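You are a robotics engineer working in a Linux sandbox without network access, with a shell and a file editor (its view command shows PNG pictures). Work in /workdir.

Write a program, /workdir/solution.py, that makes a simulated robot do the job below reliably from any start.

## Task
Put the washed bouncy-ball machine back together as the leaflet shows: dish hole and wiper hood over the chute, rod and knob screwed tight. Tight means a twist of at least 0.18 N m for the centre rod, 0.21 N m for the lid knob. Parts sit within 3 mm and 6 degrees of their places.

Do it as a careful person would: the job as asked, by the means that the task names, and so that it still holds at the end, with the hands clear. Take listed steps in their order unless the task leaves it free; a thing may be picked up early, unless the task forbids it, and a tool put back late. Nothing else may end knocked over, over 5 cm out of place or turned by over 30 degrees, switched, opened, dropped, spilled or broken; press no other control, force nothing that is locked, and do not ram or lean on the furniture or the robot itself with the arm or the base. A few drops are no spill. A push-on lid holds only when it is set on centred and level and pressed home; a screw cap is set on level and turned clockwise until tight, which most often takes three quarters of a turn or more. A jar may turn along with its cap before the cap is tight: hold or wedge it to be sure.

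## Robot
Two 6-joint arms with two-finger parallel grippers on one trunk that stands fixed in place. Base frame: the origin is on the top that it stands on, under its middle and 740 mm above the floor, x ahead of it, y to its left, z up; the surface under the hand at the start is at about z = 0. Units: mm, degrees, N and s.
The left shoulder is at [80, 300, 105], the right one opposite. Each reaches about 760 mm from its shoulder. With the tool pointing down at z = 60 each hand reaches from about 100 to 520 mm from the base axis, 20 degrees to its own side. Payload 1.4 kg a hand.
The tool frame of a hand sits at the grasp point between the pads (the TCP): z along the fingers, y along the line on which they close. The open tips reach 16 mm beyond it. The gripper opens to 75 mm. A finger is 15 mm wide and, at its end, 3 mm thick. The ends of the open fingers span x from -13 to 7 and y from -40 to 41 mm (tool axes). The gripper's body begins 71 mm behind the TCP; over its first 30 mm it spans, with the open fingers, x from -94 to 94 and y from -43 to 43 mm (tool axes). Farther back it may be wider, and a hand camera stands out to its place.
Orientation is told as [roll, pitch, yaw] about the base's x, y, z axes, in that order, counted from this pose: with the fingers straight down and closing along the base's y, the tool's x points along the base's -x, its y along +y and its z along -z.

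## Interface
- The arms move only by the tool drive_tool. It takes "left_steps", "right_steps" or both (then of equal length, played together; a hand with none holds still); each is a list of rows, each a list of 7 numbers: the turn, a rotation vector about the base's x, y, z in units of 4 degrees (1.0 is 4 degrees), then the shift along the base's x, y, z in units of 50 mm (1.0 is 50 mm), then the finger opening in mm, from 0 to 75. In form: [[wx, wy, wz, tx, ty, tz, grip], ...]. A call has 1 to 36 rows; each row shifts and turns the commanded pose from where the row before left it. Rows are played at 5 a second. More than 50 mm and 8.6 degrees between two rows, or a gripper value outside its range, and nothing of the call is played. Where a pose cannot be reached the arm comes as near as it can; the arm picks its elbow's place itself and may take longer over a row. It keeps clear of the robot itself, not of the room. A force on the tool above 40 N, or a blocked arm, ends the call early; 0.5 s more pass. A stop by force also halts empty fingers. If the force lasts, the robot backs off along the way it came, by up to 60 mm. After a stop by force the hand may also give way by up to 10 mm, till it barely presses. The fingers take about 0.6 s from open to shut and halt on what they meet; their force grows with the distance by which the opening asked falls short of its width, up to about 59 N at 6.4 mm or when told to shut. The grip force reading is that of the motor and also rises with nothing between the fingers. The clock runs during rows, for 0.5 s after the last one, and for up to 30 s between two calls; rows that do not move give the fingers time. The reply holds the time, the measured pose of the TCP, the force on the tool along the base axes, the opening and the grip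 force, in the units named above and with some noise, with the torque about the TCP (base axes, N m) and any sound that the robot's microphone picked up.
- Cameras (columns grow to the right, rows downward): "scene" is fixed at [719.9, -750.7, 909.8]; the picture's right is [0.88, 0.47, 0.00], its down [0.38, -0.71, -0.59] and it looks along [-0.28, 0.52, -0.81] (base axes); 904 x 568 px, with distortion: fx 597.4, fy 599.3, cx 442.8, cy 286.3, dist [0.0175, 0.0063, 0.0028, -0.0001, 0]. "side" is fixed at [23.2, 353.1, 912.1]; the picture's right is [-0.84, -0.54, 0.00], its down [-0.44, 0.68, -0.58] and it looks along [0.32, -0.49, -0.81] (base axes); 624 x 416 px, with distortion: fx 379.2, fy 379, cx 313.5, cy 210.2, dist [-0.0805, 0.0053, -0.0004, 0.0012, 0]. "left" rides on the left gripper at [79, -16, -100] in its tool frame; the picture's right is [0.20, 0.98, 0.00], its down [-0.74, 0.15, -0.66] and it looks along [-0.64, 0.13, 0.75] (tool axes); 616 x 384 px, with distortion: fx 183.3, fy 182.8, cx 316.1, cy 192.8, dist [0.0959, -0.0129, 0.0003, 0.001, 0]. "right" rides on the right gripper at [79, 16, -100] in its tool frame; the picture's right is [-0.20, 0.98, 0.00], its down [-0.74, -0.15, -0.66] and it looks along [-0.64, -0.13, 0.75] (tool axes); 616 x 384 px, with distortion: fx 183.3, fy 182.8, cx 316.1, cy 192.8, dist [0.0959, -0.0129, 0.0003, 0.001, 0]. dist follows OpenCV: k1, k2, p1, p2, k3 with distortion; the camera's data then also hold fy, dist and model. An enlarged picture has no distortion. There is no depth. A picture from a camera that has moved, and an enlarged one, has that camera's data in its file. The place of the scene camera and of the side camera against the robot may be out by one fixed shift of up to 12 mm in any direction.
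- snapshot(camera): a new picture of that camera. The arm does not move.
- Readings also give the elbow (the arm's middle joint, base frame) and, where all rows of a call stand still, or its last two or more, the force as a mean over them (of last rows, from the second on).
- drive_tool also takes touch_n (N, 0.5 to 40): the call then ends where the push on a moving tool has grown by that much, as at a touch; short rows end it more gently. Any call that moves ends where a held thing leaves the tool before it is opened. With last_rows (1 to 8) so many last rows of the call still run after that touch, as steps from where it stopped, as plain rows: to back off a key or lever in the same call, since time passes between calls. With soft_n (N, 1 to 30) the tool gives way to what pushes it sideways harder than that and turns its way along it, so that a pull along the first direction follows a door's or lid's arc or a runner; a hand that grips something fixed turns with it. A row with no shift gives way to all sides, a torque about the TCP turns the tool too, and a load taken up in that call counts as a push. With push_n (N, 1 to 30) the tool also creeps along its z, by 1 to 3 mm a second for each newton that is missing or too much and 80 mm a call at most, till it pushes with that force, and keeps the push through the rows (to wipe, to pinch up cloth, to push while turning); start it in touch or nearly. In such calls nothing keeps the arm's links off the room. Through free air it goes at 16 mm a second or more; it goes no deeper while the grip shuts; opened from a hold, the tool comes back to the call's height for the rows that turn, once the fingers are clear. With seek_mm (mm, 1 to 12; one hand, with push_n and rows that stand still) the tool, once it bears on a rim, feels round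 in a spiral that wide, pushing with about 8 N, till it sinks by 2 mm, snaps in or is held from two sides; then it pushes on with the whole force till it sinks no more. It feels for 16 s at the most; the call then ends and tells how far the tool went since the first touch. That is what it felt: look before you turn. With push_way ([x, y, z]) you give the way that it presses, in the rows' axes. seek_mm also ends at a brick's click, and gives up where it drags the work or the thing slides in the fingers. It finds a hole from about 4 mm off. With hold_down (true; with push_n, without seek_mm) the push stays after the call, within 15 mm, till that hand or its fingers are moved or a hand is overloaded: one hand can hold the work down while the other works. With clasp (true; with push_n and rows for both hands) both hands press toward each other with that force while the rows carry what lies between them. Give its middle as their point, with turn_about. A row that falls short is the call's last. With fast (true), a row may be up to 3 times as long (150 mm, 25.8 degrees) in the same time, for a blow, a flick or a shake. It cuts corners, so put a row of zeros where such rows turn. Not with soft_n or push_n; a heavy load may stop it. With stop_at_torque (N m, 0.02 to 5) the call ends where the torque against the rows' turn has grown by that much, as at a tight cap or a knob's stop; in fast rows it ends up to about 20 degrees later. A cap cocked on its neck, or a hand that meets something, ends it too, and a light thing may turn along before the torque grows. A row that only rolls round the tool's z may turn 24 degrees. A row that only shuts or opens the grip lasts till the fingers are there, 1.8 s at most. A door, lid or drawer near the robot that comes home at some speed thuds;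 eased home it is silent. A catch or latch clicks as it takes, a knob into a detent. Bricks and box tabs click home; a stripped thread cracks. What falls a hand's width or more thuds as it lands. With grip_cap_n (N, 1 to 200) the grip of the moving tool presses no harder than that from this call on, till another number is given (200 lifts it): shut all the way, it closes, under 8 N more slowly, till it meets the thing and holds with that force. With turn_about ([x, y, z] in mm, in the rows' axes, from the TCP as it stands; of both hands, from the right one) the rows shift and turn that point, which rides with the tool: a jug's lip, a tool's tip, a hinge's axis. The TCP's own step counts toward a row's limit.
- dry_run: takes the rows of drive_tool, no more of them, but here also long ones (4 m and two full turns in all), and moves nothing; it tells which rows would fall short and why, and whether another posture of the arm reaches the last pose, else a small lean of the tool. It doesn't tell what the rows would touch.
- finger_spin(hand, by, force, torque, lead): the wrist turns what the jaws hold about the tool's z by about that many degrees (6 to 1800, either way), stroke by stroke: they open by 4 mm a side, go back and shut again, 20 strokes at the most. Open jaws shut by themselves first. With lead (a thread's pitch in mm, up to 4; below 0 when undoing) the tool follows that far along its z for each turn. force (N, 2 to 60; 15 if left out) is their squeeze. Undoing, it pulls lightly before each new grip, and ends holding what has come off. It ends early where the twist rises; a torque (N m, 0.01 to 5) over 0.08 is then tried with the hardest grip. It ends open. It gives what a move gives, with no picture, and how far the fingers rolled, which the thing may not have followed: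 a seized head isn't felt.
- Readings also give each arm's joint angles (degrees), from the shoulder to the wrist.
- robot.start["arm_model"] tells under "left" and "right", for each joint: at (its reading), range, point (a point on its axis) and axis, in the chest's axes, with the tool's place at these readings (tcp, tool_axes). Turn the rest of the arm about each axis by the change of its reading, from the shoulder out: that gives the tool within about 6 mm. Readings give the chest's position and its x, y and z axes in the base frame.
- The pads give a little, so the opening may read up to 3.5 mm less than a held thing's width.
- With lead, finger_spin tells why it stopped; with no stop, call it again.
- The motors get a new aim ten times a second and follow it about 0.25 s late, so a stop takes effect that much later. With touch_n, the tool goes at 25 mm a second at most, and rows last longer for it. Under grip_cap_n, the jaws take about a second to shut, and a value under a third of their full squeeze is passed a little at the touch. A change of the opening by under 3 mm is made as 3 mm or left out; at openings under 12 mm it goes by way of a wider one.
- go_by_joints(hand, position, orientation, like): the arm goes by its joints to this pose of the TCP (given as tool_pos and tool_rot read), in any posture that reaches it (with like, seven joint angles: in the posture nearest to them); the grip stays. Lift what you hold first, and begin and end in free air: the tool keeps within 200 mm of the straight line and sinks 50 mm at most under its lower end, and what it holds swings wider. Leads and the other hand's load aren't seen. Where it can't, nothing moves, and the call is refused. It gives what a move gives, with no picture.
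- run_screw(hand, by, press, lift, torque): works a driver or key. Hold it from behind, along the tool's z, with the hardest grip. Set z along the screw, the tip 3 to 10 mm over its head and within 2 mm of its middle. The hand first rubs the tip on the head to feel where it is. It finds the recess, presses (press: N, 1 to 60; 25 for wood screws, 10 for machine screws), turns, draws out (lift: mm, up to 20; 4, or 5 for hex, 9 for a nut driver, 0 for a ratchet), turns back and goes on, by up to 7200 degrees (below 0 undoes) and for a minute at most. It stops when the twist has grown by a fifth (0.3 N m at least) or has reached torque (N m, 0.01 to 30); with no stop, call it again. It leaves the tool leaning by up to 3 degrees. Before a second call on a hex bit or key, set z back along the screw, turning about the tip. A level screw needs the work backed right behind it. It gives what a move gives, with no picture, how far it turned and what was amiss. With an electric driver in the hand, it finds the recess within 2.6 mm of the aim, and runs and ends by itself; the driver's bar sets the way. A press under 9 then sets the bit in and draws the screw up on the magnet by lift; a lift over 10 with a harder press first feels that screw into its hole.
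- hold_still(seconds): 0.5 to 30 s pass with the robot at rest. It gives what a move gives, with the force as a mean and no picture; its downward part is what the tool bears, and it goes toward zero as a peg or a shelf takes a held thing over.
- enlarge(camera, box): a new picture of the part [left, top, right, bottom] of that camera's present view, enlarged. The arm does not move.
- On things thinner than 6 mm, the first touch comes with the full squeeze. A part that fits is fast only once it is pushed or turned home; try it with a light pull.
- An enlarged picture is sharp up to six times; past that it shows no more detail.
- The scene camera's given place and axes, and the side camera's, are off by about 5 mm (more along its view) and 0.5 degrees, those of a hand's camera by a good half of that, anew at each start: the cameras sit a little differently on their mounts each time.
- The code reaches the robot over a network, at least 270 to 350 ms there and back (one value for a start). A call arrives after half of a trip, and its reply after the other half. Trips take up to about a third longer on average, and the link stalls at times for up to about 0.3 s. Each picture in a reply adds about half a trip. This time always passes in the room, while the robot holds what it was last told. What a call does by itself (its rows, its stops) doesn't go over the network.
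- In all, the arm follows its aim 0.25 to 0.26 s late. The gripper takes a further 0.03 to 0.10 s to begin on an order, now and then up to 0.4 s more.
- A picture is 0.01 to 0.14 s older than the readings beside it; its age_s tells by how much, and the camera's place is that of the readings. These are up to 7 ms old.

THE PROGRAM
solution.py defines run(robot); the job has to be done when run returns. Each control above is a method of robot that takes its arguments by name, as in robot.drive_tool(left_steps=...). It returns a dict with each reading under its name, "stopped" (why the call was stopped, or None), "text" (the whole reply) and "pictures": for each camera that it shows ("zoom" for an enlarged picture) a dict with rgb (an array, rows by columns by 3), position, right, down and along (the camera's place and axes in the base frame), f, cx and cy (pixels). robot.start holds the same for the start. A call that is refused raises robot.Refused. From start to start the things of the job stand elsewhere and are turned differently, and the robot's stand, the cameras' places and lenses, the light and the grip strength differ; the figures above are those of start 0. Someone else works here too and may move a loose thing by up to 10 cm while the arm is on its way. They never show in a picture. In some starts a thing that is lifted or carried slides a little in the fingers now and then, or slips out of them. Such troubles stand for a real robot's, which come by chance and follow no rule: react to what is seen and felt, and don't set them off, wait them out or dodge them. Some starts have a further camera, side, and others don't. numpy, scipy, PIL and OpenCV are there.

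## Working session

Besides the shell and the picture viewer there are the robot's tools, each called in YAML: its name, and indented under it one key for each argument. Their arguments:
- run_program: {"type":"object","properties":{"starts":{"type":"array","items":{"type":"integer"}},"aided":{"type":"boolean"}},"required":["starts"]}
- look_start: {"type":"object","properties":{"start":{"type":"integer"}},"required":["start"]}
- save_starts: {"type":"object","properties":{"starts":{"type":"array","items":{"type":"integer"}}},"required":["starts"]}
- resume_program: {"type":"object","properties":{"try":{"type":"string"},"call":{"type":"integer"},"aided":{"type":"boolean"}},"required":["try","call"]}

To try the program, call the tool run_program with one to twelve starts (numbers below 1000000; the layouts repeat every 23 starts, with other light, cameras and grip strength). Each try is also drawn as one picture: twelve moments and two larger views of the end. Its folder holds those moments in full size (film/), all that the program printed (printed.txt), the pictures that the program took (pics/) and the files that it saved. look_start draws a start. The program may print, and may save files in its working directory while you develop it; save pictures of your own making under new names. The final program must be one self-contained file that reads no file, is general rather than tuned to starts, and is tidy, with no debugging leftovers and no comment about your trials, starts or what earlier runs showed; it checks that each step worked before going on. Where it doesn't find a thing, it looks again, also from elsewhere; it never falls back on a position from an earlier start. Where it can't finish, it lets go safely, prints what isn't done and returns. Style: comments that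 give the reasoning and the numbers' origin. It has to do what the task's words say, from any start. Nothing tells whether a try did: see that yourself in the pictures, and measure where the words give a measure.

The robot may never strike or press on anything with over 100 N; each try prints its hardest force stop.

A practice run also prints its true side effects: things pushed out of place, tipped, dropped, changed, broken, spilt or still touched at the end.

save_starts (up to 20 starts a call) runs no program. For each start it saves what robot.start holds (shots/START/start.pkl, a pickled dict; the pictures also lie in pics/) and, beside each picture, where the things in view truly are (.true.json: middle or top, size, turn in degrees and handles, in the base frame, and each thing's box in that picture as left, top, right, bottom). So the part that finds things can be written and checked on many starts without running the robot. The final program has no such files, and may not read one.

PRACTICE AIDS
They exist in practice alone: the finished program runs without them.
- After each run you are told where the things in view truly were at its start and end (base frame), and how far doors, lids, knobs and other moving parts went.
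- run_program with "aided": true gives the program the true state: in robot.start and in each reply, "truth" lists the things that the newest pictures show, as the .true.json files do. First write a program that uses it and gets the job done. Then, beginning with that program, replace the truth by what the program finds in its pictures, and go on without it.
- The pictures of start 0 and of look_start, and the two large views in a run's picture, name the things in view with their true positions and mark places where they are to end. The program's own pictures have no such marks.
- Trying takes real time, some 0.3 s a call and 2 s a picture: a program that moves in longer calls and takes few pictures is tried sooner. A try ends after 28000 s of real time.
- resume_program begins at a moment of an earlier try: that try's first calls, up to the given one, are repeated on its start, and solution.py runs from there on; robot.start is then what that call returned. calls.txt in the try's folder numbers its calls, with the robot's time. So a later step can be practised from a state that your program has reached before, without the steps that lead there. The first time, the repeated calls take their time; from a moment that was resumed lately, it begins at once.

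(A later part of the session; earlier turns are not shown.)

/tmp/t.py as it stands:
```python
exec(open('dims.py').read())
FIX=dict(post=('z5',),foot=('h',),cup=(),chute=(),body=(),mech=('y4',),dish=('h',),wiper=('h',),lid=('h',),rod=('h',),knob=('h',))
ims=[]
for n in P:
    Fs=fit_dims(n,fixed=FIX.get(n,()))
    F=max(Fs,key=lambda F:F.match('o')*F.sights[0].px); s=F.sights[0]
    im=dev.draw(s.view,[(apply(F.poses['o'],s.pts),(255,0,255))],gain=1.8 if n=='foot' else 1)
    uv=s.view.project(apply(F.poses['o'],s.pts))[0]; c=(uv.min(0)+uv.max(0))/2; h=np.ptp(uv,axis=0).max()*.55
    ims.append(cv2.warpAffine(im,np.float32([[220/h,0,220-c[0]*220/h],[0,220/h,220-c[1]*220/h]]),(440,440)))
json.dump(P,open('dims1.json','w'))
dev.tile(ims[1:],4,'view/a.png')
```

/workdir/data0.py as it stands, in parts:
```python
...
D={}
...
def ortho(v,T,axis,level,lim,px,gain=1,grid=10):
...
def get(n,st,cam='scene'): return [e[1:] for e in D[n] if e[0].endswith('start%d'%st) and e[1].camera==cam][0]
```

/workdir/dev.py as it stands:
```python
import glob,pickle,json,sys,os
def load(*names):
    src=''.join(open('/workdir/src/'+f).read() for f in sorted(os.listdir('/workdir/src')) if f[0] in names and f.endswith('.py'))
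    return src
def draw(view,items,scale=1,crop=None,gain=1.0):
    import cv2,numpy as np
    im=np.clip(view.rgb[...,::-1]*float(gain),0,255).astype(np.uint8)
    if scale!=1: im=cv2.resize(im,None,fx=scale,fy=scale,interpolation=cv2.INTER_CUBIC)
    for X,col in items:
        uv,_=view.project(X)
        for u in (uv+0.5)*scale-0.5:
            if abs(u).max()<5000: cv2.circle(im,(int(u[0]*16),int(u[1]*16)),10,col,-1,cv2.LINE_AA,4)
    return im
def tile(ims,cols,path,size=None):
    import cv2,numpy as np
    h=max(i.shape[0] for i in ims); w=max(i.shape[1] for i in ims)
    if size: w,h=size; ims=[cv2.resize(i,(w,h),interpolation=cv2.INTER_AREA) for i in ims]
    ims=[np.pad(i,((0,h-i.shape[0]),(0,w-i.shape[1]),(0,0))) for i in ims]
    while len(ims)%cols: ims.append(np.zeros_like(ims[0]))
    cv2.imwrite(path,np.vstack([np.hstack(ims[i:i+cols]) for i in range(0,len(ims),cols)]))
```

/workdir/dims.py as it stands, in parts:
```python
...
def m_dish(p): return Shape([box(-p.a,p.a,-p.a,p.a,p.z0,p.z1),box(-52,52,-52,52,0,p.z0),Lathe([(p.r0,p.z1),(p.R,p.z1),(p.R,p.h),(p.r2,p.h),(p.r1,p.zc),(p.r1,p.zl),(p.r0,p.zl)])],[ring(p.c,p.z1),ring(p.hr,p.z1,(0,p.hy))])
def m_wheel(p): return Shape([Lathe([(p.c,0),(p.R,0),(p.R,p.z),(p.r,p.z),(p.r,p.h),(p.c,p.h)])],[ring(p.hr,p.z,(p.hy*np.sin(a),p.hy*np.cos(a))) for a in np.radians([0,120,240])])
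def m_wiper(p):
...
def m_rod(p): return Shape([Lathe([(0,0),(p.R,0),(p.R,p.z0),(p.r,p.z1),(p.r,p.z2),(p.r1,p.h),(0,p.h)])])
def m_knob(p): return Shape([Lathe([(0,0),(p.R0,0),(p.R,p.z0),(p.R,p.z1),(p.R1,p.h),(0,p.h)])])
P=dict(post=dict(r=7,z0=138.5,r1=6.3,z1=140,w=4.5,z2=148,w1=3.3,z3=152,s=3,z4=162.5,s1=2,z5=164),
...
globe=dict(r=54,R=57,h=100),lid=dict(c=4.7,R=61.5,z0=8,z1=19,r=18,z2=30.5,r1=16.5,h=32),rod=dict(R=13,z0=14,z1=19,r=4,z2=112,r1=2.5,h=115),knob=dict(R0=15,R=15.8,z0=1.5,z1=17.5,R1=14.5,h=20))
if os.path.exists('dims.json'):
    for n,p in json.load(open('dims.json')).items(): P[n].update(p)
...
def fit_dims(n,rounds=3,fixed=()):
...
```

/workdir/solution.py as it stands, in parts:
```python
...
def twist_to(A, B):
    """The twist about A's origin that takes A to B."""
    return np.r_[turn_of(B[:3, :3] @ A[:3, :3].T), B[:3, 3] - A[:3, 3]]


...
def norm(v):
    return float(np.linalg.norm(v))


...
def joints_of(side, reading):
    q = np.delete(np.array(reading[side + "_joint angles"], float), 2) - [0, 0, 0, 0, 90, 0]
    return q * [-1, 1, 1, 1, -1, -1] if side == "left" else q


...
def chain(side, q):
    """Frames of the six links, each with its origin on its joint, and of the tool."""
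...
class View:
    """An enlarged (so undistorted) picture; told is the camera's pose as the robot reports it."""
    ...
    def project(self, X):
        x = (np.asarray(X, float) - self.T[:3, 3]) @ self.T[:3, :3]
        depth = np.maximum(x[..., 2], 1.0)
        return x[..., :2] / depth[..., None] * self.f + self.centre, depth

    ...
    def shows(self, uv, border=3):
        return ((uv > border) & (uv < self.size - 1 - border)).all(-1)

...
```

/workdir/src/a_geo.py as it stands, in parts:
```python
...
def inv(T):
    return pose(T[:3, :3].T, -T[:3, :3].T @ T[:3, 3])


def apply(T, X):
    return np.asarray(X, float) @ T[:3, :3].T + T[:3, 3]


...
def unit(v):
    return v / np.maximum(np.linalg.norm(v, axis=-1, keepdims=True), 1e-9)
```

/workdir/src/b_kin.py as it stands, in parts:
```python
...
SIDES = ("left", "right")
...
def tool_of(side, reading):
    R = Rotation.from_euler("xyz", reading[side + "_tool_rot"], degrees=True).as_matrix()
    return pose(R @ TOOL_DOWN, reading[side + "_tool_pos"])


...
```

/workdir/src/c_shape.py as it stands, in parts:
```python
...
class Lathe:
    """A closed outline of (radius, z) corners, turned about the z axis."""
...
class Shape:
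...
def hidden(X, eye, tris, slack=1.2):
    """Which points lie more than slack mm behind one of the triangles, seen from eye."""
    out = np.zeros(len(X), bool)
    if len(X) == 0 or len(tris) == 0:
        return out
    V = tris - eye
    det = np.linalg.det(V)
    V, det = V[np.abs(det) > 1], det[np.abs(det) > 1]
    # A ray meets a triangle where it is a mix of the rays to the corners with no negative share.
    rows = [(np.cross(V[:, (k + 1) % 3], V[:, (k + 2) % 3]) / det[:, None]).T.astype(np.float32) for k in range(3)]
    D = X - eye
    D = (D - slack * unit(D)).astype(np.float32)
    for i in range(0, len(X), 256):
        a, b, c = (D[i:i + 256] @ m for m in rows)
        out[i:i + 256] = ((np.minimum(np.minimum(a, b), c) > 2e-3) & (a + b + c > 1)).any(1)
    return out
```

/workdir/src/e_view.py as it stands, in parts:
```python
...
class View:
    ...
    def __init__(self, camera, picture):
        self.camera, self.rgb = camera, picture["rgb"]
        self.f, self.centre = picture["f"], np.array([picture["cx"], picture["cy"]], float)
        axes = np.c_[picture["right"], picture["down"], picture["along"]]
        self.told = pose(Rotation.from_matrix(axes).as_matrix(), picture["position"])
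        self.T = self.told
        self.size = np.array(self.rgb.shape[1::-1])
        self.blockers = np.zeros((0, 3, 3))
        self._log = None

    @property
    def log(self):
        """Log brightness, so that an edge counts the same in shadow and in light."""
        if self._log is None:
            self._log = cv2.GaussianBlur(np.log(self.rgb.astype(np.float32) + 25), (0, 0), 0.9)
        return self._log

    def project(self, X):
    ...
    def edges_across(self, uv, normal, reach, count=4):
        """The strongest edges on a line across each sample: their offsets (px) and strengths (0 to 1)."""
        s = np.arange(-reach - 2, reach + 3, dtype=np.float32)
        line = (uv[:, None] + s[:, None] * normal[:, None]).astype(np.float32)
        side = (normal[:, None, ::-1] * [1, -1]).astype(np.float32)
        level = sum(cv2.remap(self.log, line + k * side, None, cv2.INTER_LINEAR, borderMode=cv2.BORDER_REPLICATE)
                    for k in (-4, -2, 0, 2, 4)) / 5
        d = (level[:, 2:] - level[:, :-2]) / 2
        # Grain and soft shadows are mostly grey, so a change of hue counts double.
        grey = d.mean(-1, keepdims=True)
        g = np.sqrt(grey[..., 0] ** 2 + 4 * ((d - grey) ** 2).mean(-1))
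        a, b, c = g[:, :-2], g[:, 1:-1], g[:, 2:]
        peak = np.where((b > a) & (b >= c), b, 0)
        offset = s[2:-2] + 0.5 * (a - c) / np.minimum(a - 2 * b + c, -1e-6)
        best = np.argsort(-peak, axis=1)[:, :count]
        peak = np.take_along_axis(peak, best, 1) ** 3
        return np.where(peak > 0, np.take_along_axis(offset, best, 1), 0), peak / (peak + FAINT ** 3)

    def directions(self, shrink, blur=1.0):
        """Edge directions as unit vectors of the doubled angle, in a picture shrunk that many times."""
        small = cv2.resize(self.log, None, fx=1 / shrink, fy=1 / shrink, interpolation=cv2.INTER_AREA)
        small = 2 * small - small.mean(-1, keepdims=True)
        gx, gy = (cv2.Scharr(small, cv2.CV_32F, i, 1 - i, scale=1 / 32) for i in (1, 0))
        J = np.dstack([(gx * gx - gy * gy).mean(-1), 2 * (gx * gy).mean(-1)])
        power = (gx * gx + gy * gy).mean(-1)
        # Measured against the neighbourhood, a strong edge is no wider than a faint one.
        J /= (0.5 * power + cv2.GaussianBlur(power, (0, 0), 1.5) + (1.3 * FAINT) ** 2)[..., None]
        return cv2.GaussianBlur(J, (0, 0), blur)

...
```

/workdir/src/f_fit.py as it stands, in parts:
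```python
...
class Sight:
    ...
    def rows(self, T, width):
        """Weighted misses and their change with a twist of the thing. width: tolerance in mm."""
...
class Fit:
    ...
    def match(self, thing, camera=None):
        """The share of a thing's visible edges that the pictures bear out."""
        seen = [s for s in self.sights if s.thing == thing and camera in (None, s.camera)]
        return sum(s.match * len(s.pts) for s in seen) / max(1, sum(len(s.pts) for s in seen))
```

View /workdir/view/a.png

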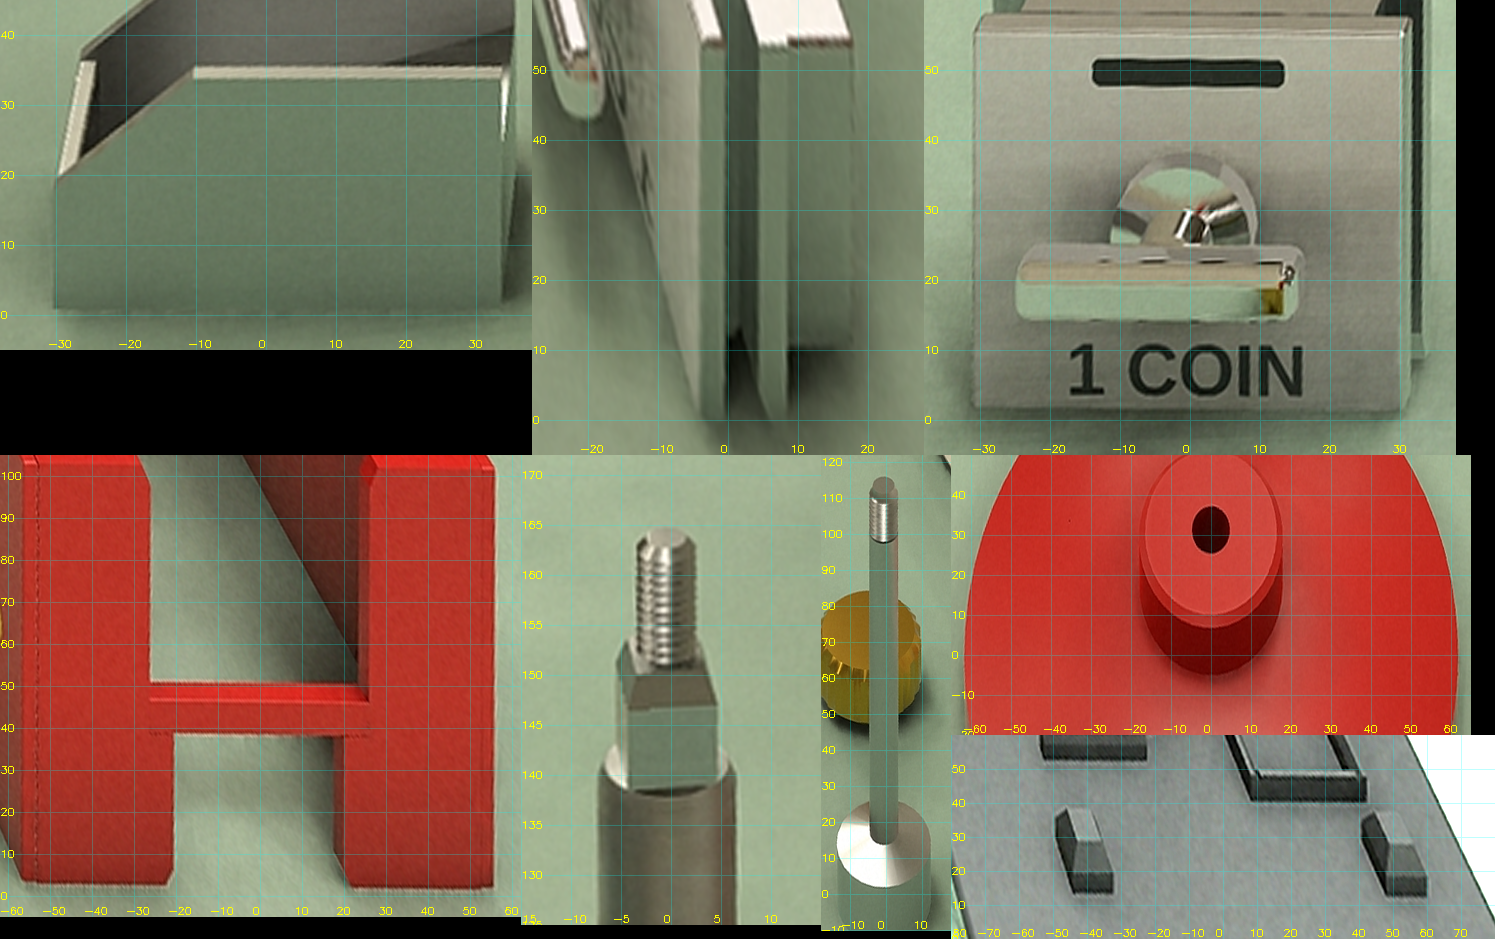

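```bash
cd /workdir; sed -i '1s/.*/import dev,glob,pickle,os,json/' data0.py; rm -f view/a.png; time python3 - < /tmp/t.py && echo ok
```

```text
post 7 match 0.81 r=6.96 z0=139.71 r1=6.24 z1=141.58 w=4.51 z2=149.40 w1=3.38 z3=152.92 s=2.95 z4=162.88 s1=1.83
foot 11 match 0.77 hx=69.44 y0=-85.25 y1=69.66 c=0.24 p0=40.14 p1=52.14 pz=17.94 pt=24.05 q0=42.57 q1=49.65 fx=28.89 fX=31.40 fc=2.16 fh=19.24 fz=11.95 fy=29.00 fd=14.65 fD=17.53 rx=19.52 rX=22.80 rc=1.59 rh=15.92 rz=12.29 ry0=-48.17 ry1=-15.95 b0=-10.62 b1=-10.63 bx=15.88 s0=-79.29 s1=-78.72 sx=16.32?
cup 15 match 0.91 x=27.92 y=13.91 h=35.63 t=2.80
chute 14 match 0.79 x=19.08 y=31.93 h=33.05 k=-12.14 l=17.15 t=3.12 f0=3.31 f1=22.01 lt=2.47 lh=16.75
body 15 match 0.91 a=55.97 t=3.35 h=99.80 z0=36.06 z1=43.83 s=26.02 sz=94.55? s1=28.11 d=20.17 dz=4.18? d1=22.10?
mech 18 match 0.72 x=30.96 y0=-4.60 y1=-1.03 y2=3.40 y3=7.54 h=53.82 w=25.39 wz=0.90? c=2.05 cz=5.03? r0=16.11 r1=24.88 rh=43.56 hx=19.16 h0=-18.64 h1=-13.62 hz0=22.94 hz1=30.47 kx=13.61 k0=45.80 k1=49.54
dish 14 match 0.79 a=62.18 z0=7.24 z1=10.67 R=61.58 r2=59.16 r1=58.47 zc=33.11? zl=23.40 r0=52.39 c=7.41 hr=14.27 hy=-32.95
wheel 16 match 0.78 R=51.29 z=12.02 r=13.91 h=23.64 c=7.31 hr=14.27 hy=33.03
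wiper 12 match 0.86 a=13.03 c=4.75 z0=10.87 z1=13.76 x0=13.02 y0=-12.90 x=22.10 y1=-20.03 y2=-44.12 x3=12.11 y3=-49.17 t=7.89 ty=39.94 b0=18.11 b1=21.95 by0=-42.89 by1=-21.16 e=1.77 e0=20.14 e1=38.88
globe 15 match 0.52 r=54.13 R=56.53 h=100.00
lid 17 match 0.86 c=4.43 R=61.40 z0=9.37 z1=19.10 r=17.96 z2=30.66 r1=16.45
rod 16 match 0.87 R=12.92 z0=16.04 z1=19.30 r=3.94 z2=112.90 r1=2.94
knob 10 match 0.66 R0=14.24 R=15.62 z0=1.47 z1=16.75 R1=14.14
ok
real	1m7.385s
user	1m6.248s
sys	0m2.097s
```

View /workdir/view/a.png

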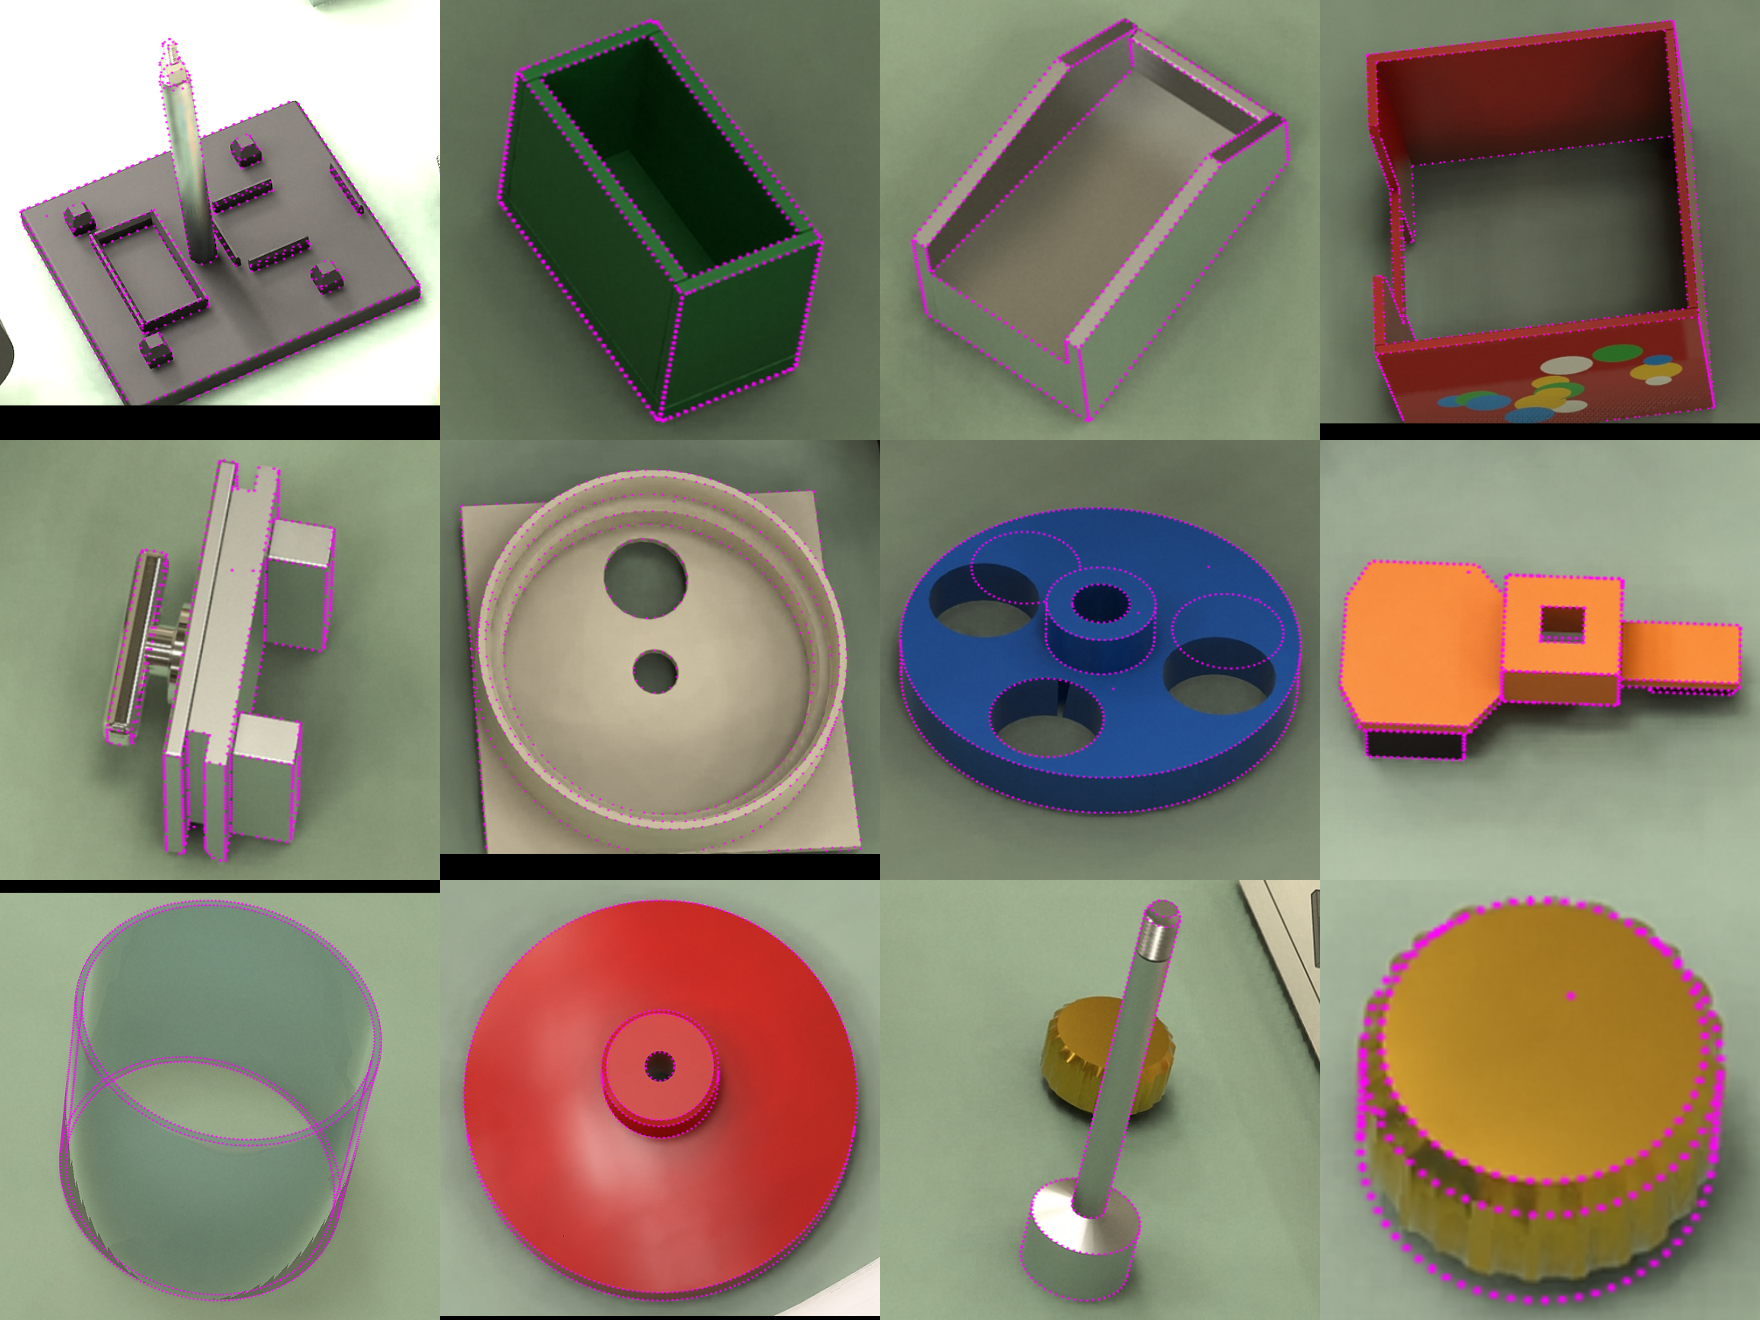

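```bash
cd /workdir; python3 - <<'EOF'
s=open('/workdir/src/c_shape.py').read()
s=s.replace("c) > 2e-3)","c) > 0)")
open('/workdir/src/c_shape.py','w').write(s)
s=open('/workdir/src/e_view.py').read()
s=s.replace('''        self._log = None

    @property
    def log(self):
        """Log brightness, so that an edge counts the same in shadow and in light."""
        if self._log is None:
            self._log = cv2.GaussianBlur(np.log(self.rgb.astype(np.float32) + 25), (0, 0), 0.9)
        return self._log
''','''        # Edges are measured against the brightness round them; the 25 keeps grain in the dark from counting.
        self.smooth = cv2.GaussianBlur(self.rgb.astype(np.float32) + 25, (0, 0), 0.9)
''')
s=s.replace("cv2.remap(self.log,","cv2.remap(self.smooth,")
s=s.replace("        peak = np.where((b > a) & (b >= c), b, 0)\n","        peak = np.where((b > a) & (b >= c), b, 0) / level[:, 2:-2].mean(-1)\n")
s=s.replace("small = cv2.resize(self.log, None, fx=1 / shrink, fy=1 / shrink, interpolation=cv2.INTER_AREA)","small = np.log(cv2.resize(self.smooth, None, fx=1 / shrink, fy=1 / shrink, interpolation=cv2.INTER_AREA))")
open('/workdir/src/e_view.py','w').write(s)
EOF
cat > /tmp/t.py <<'EOF'
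exec(open('data0.py').read())
L=[]
for side in SIDES:
    for st,v,_ in D[side]:
        T=tool_of(side,v.reading); e=unit(apply(inv(T),v.T[:3,3])-[0,0,-90]); L.append((e,v,T,st,side)); print(st,side,v.camera,e)
EOF
python3 - < /tmp/t.py
```

```text
005_start13 left scene [-0.18 -0.73 -0.66]
005_start13 left side [ 0.2  -0.67 -0.72]
005_start16 left scene [ 0.21 -0.84 -0.5 ]
005_start16 left side [-0.81  0.52 -0.27]
005_start17 left scene [-0.6   0.48 -0.63]
005_start17 left side [-0.17 -0.74 -0.66]
005_start5 left side [-0.93  0.22 -0.3 ]
005_start8 left side [ 0.22  0.48 -0.85]
005_start13 right scene [-0.26 -0.12 -0.96]
005_start13 right side [ 0.24 -0.48 -0.85]
005_start16 right scene [ 0.31 -0.57 -0.76]
005_start16 right side [-0.42  0.9  -0.14]
005_start17 right scene [-0.43  0.79 -0.44]
005_start17 right side [-0.22 -0.51 -0.83]
005_start5 right scene [-0.13 -0.92 -0.37]
005_start5 right side [-0.59  0.79 -0.19]
005_start8 right scene [ 0.2  -0.74 -0.64]
005_start8 right side [ 0.17  0.72 -0.67]
```

```bash
cd /workdir; cat > /tmp/prog.py <<'EOF'
import pickle
def run(robot):
    r=robot.start; out=[]; log=open('log.txt','w')
    v=View('scene',r['pictures']['scene']); rng=np.random.default_rng(0)
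    side='right'
    def rows_to(A,B,grip,step=30,ang=6):
        d=twist_to(A,B); n=int(max(1,np.ceil(max(norm(d[:3])/ang,norm(d[3:])/step))))
        return [list(d[:3]/n/4)+list(d[3:]/n/50)+[grip]]*n
    def goq(q,grip):
        nonlocal r
        q0=joints_of(side,r); n=int(np.abs(q-q0).max()/3.5)+1; rows=[]; A=tool_of(side,r)
        for k in range(1,n+1):
            B=chain(side,q0+(q-q0)*k/n)[-1]; rows+=rows_to(A,B,grip,49,8.5); A=B
        rows+=[[0]*6+[grip]]*3
        while rows:
            r=robot.drive_tool(**{side+'_steps':rows[:36]}); rows=rows[36:]; print(r['text'],file=log)
    goq(np.array([0,0,65,70,0,0.]),75)
    Q=rng.uniform([-20,-30,30,-80,-80,-110],[60,30,100,80,80,110],(6000,6)); Ts=np.array([chain(side,q)[-1] for q in Q])
    ok=(Ts[:,2,3]>300)&(Ts[:,0,3]<480)&(Ts[:,0,3]>200)&(v.shows(v.project(Ts[:,:3,3]-90*Ts[:,:3,2])[0],70))
    Q,Ts=Q[ok],Ts[ok]
    E=np.einsum('nij,ni->nj',Ts[:,:3,:3],unit(v.T[:3,3]-Ts[:,:3,3]+60*Ts[:,:3,2]))
    for d in ([1,0,0],[-1,0,0],[0,1,0],[0,-1,0],[0,0,1]):
        k=(E@d).argmax(); print(d,E[k].round(2),Q[k].round())
        goq(Q[k],75)
        for g in (75,10):
            r=robot.drive_tool(right_steps=[[0]*6+[g]]*2)
            T=tool_of(side,r); u,z=v.project(apply(T,[-20,0,-80])); h=125*v.f/z
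            p=robot.enlarge(camera='scene',box=[int(max(0,u[0]-h)),int(max(0,u[1]-h)),int(min(903,u[0]+h)),int(min(567,u[1]+h))])
            out.append((d,g,p['pictures']['zoom'],{k:v for k,v in r.items() if k not in('pictures','truth')}))
    goq(np.array([0,0,65,70,0,0.]),75)
    for g in (75,60,45,30,15,0):
        r=robot.drive_tool(right_steps=[[0]*6+[g]]*3,left_steps=[[0]*6+[g]]*3)
        for s in SIDES:
            p=robot.enlarge(camera=s,box=[0,0,616,384] if g in(75,0) else [196,110,436,260])
            out.append((s,g,p['pictures']['zoom'],{k:v for k,v in r.items() if k not in('pictures','truth')}))
    pickle.dump(out,open('grip.pkl','wb'))
EOF
python3 -c "
import dev
open('solution.py','w').write(dev.load('a','b','c','e')+open('/tmp/prog.py').read())"
```

```text
(no output)
```

run_program:
  starts: [0]
  aided: true

```text
start 0: the program ran to its end; ended at 88 s after 47 calls; force stops 0; side effects: none; picture: runs/006_start0/film.png
truly, at the start (base frame, mm): machine foot middle [286.0, -188.0, 82.0], turned -118.0 degrees; coin cup middle [470.0, -169.0, 18.0], turned 143.0 degrees; ball chute middle [107.0, 50.0, 17.0], turned 13.0 degrees; machine body middle [481.0, 120.0, 50.0], turned 76.0 degrees; coin mechanism middle [367.0, -2.0, 27.0], turned 115.0 degrees; hopper dish middle [238.0, 179.0, 19.0], turned 71.0 degrees; pocket wheel middle [403.0, -331.0, 12.0], turned -37.0 degrees; wiper plate middle [510.0, -249.0, 12.0], turned -28.0 degrees; clear globe middle [682.0, -430.0, 50.0], turned -133.0 degrees; machine lid middle [516.0, -527.0, 16.0], turned -61.0 degrees; centre rod middle [643.0, -337.0, 58.0], turned -29.0 degrees; lid knob middle [579.0, -350.0, 10.0], turned -34.0 degrees; sealed jar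 of bouncy balls middle [346.0, 389.0, 61.0], turned -45.0 degrees
truly, at the end (base frame, mm): machine foot middle [286.0, -188.0, 82.0], turned -118.0 degrees; coin cup middle [470.0, -169.0, 18.0], turned 143.0 degrees; ball chute middle [107.0, 50.0, 17.0], turned 13.0 degrees; machine body middle [481.0, 120.0, 50.0], turned 76.0 degrees; coin mechanism middle [367.0, -2.0, 27.0], turned 115.0 degrees; hopper dish middle [238.0, 179.0, 19.0], turned 71.0 degrees; pocket wheel middle [403.0, -331.0, 12.0], turned -37.0 degrees; wiper plate middle [510.0, -249.0, 12.0], turned -28.0 degrees; clear globe middle [682.0, -430.0, 50.0], turned -133.0 degrees; machine lid middle [516.0, -527.0, 16.0], turned -61.0 degrees; centre rod middle [643.0, -337.0, 58.0], turned -29.0 degrees; lid knob middle [579.0, -350.0, 10.0], turned -34.0 degrees; sealed jar of bouncy balls middle [346.0, 389.0, 61.0], turned -45.0 degrees
[1, 0, 0] [ 1.    0.01 -0.09] [ 46.  23.  53.  78.  37. -90.]
[-1, 0, 0] [-0.99  0.12 -0.02] [ 48. -20.  98.  49.  30.  76.]
[0, 1, 0] [-0.15  0.98  0.1 ] [-20. -22.  79.  75.   4.  99.]
[0, -1, 0] [-0.06 -1.   -0.02] [ 22. -20.  88.  28.  -9. -32.]
[0, 0, 1] [-0.07  0.03  1.  ] [-10.  -4.  87. -37.  30. -16.]
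```

```bash
cd /workdir; cat > /tmp/t.py <<'EOF'
exec(open('data0.py').read())
G=pickle.load(open('runs/006_start0/grip.pkl','rb'))
ims=[]
def gv(k):
    d,g,p,r=G[k]; v=View('scene',p); return v,tool_of('right',r)
for k,ax,lv,lim in((0,'x',0,((-80,80),(-200,30))),(2,'x',-44,((-80,80),(-200,30))),(4,'y',0,((-120,120),(-200,30))),(7,'y',0,((-120,120),(-200,30))),(8,'z',-60,((-120,120),(-80,80))),(9,'z',-60,((-120,120),(-80,80)))):
    ims.append(ortho(*gv(k),ax,lv,lim,2.6,2.0,20))
def hs(L): 
    H=max(i.shape[0] for i in L); return np.hstack([np.pad(i,((0,H-i.shape[0]),(0,0),(0,0))) for i in L])
def vs(L): 
    W=max(i.shape[1] for i in L); return np.vstack([np.pad(i,((0,0),(0,W-i.shape[1]),(0,0))) for i in L])
cv2.imwrite('view/a.png',vs([hs([ims[0],ims[2],ims[3]]),hs([ims[1],ims[4],ims[5]])]))
dev.tile([G[k][2]['rgb'][...,::-1] for k in (11,13,17,19,21,20)],3,'view/b.png')
for k in (10,11,13): print({a:b for a,b in G[k][2].items() if a in('f','cx','cy')},G[k][2]['rgb'].shape)
EOF
python3 - < /tmp/t.py; tail -22 runs/006_start0/log.txt
```

```text
{'f': 197.8, 'cx': 310.3, 'cy': 193.3} (385, 616, 3)
{'f': 197.8, 'cx': 310.3, 'cy': 193.3} (385, 616, 3)
{'f': 476.5, 'cx': 308.7, 'cy': 212.0} (385, 616, 3)
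t: 71.7
left_tool_pos: [397.7, 296.7, 109.1]
left_tool_rot: [-0.2, 1.2, 0.1]
left_force: [-0.2, 0.8, -0.9]
left_mean force: [0.21, -0.39, -0.07]
left_wrist_torque: [-0.02, -0.03, -0.01]
left_width: 75.0
left_grasp_force: 0.1
left_joint angles: [0.4, 25.8, 0.0, 76.7, 78.8, 89.8, 0.5]
left_elbow: [194.8, 299.1, 343.0]
right_tool_pos: [414.7, -303.0, 327.1]
right_tool_rot: [-0.6, -45.5, 0.0]
right_force: [0.7, -1.2, 0.7]
right_mean force: [0.98, -0.41, 1.43]
right_wrist_torque: [-0.04, -0.01, -0.01]
right_width: 75.0
right_grasp_force: 0.1
right_joint angles: [-0.3, -0.5, 0.0, 65.5, 69.5, 90.5, -0.2]
right_elbow: [77.0, -300.0, 368.8]
right joints allow a turn about the tool's z of: [120.0, -120.0]
chest position: [0.1, -0.0, 104.9]
chest axes: [[1.0, 0.0, 0.0], [0.0, 1.0, 0.0], [0.0, 0.0, 1.0]]
```

View /workdir/view/a.png

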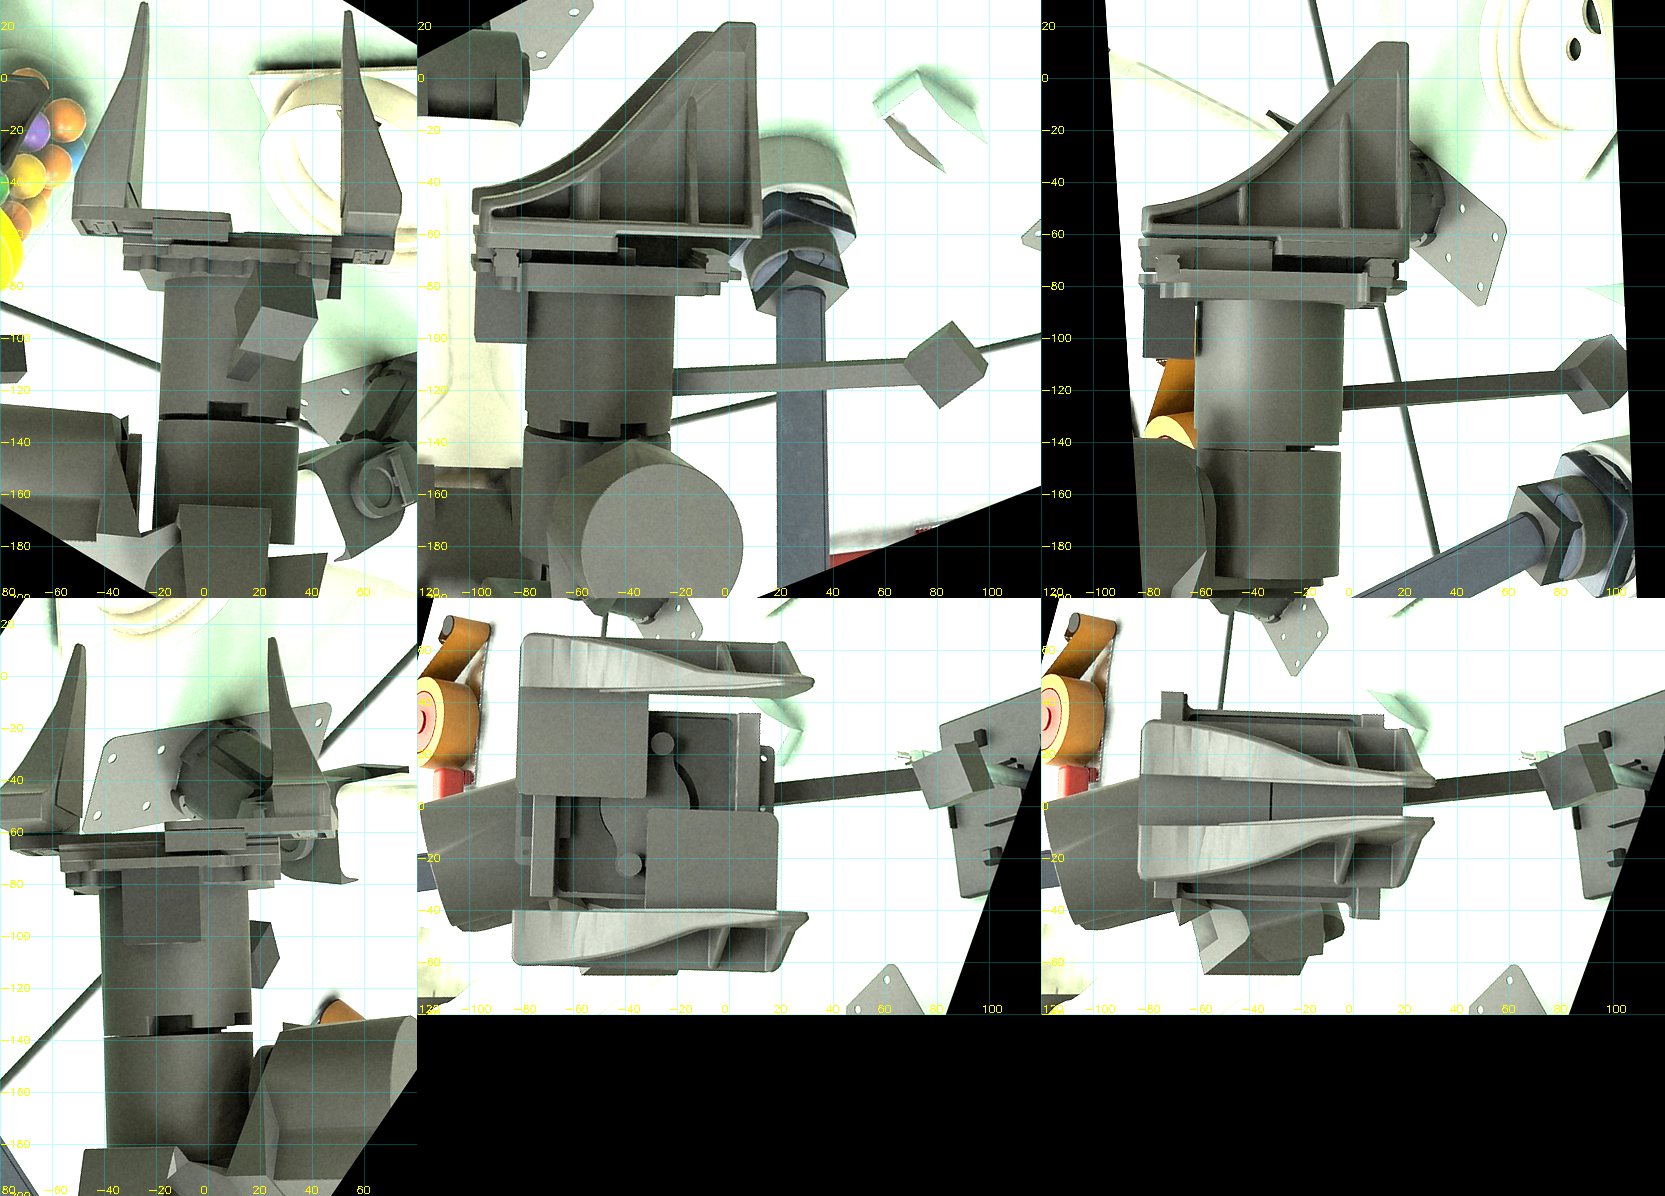

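View /workdir/view/b.png

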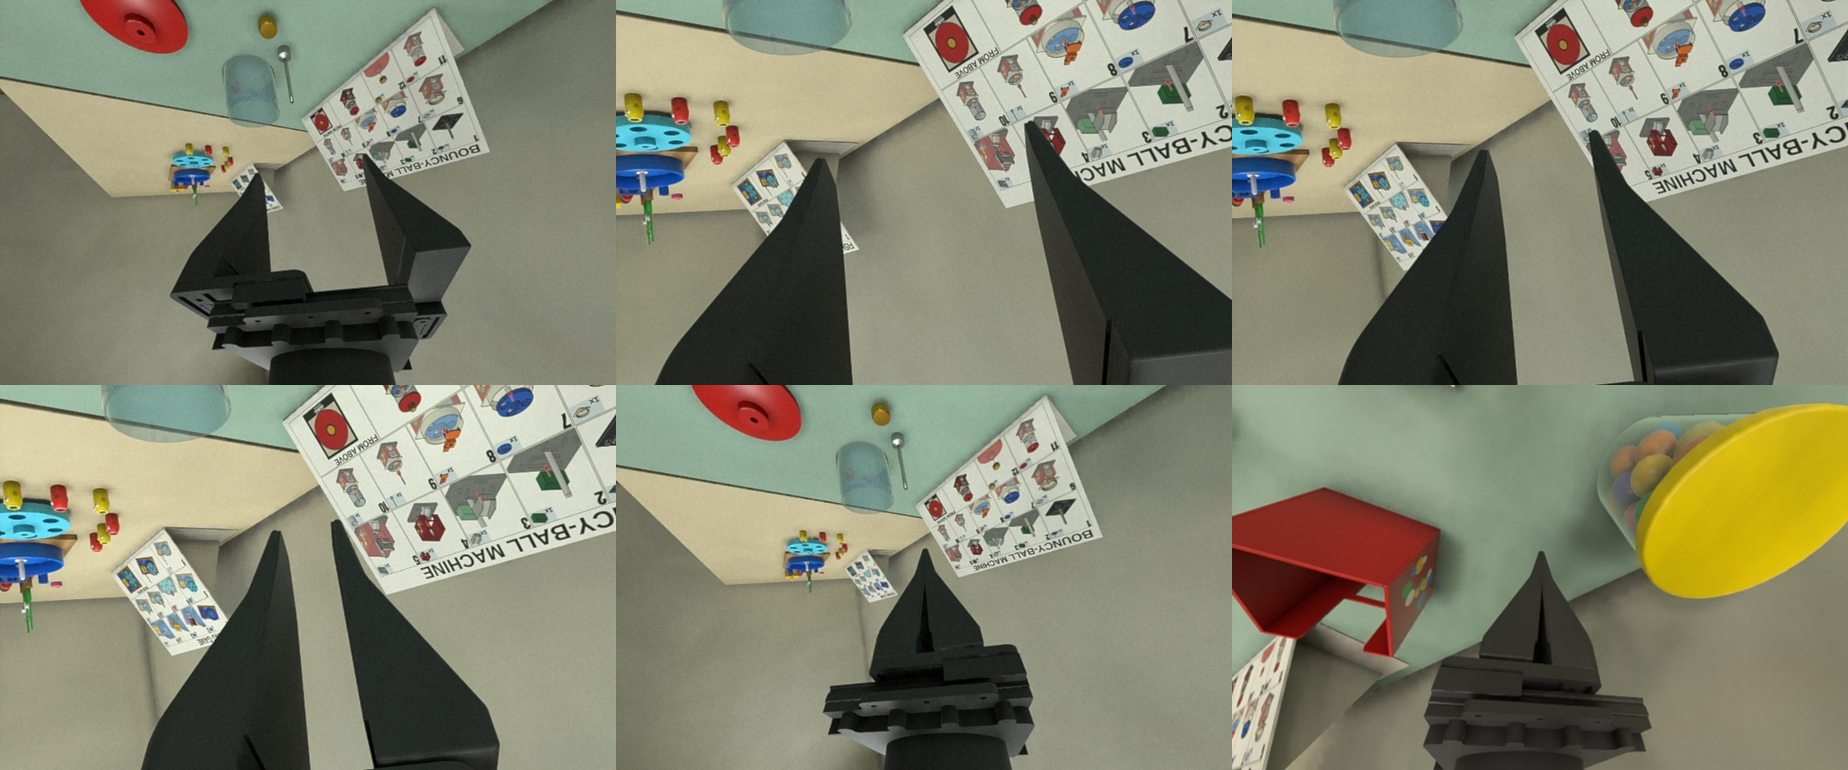

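```bash
cd /workdir; cp dims1.json dims.json; python3 - <<'EOF'
import json
s=open('dims.py').read()
s=s.replace("np.radians([0,120,240])","np.radians([0,90,270])")
s=s.replace("def m_knob(p): return Shape([Lathe([(0,0),(p.R0,0),(p.R,p.z0),","def m_knob(p): return Shape([Lathe([(0,0),(9,0),(9,p.zb),(p.R0,p.zb),(p.R,p.z0),")
open('dims.py','w').write(s)
d=json.load(open('dims.json')); d['knob'].update(zb=2.5,z0=4.5); d['foot'].update(c=.5,b0=-11.4,b1=-9,s0=-79.5,s1=-76.8,fz=14,rz=13.5,rh=17,fh=19); json.dump(d,open('dims.json','w'))
EOF
cat > /tmp/t.py <<'EOF'
exec(open('dims.py').read())
FIX=dict(post=('z5',),foot=('h',),cup=(),chute=(),body=(),mech=('y4',),dish=('h',),wiper=('h',),lid=('h',),rod=('h',),knob=('h',))
ims=[]
for n in P:
    Fs=fit_dims(n,fixed=FIX.get(n,()))
    if n in('wheel','knob','foot'):
      for F in sorted(Fs,key=lambda F:F.match('o')*F.sights[0].px*(1.3-abs(F.poses['c'][2,2])))[-2:]:
        s=F.sights[0]
        im=dev.draw(s.view,[(apply(F.poses['o'],s.pts),(255,0,255))],gain=1.8 if n=='foot' else 1)
        uv=s.view.project(apply(F.poses['o'],s.pts))[0]; c=(uv.min(0)+uv.max(0))/2; h=np.ptp(uv,axis=0).max()*.55
        ims.append(cv2.warpAffine(im,np.float32([[220/h,0,220-c[0]*220/h],[0,220/h,220-c[1]*220/h]]),(440,440)))
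json.dump(P,open('dims1.json','w'))
dev.tile(ims[2:],4,'view/a.png')
EOF
python3 - < /tmp/t.py
```

```text
post 7 match 0.81 r=6.96 z0=139.81 r1=6.25 z1=141.62 w=4.52 z2=149.41 w1=3.45 z3=152.90 s=2.94 z4=162.92 s1=1.80
foot 11 match 0.77 hx=69.33 y0=-85.13 y1=69.64 c=0.11 p0=40.13 p1=52.10 pz=18.07 pt=24.21 q0=42.58 q1=49.64 fx=28.92 fX=31.42 fc=2.05 fh=19.40 fz=12.00 fy=28.96 fd=14.67 fD=17.52 rx=19.71 rX=22.80 rc=1.17 rh=16.35 rz=12.07 ry0=-48.33 ry1=-15.88 b0=-10.49 b1=-10.45 bx=15.80 s0=-79.48 s1=-78.82 sx=16.61
cup 15 match 0.91 x=27.94 y=13.90 h=35.75 t=2.76
chute 14 match 0.79 x=19.07 y=31.92 h=33.07 k=-12.13 l=17.20 t=3.10 f0=3.24 f1=22.03 lt=2.44 lh=16.80
body 15 match 0.94 a=56.01 t=3.36 h=99.91 z0=36.07 z1=43.70 s=26.02 sz=94.91? s1=28.01 d=20.20 dz=3.70? d1=22.15?
mech 18 match 0.72 x=30.96 y0=-4.65 y1=-1.10 y2=3.41 y3=7.52 h=53.81 w=25.39 wz=1.12? c=1.89 cz=4.99? r0=16.12 r1=24.87 rh=43.50 hx=19.22 h0=-18.68 h1=-13.76 hz0=23.01 hz1=30.57 kx=13.66 k0=45.78 k1=49.64
dish 13 match 0.80 a=62.13 z0=7.31 z1=10.69 R=61.56 r2=59.17 r1=58.63 zc=33.11? zl=23.49 r0=52.38 c=7.52 hr=14.36 hy=-32.97
wheel 16 match 0.94 R=51.29 z=12.13 r=13.91 h=23.72 c=7.34 hr=14.30 hy=33.02
wiper 12 match 0.87 a=13.06 c=4.80 z0=11.00 z1=13.77 x0=13.01? y0=-12.91? x=22.08 y1=-20.05 y2=-44.22 x3=11.64 y3=-49.18 t=7.90 ty=39.95 b0=18.07 b1=21.93 by0=-42.92 by1=-21.14 e=1.82 e0=20.16 e1=38.93
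globe 15 match 0.51 r=54.12 R=56.54 h=99.99
lid 17 match 0.86 c=4.46 R=61.44 z0=9.52 z1=19.04 r=17.94 z2=30.72 r1=16.44
rod 16 match 0.87 R=12.93 z0=16.07 z1=19.29 r=3.95 z2=112.94 r1=2.95
knob 15 match 0.74 R0=15.18 R=15.73 z0=5.85 z1=17.25 R1=14.10 zb=5.07
```

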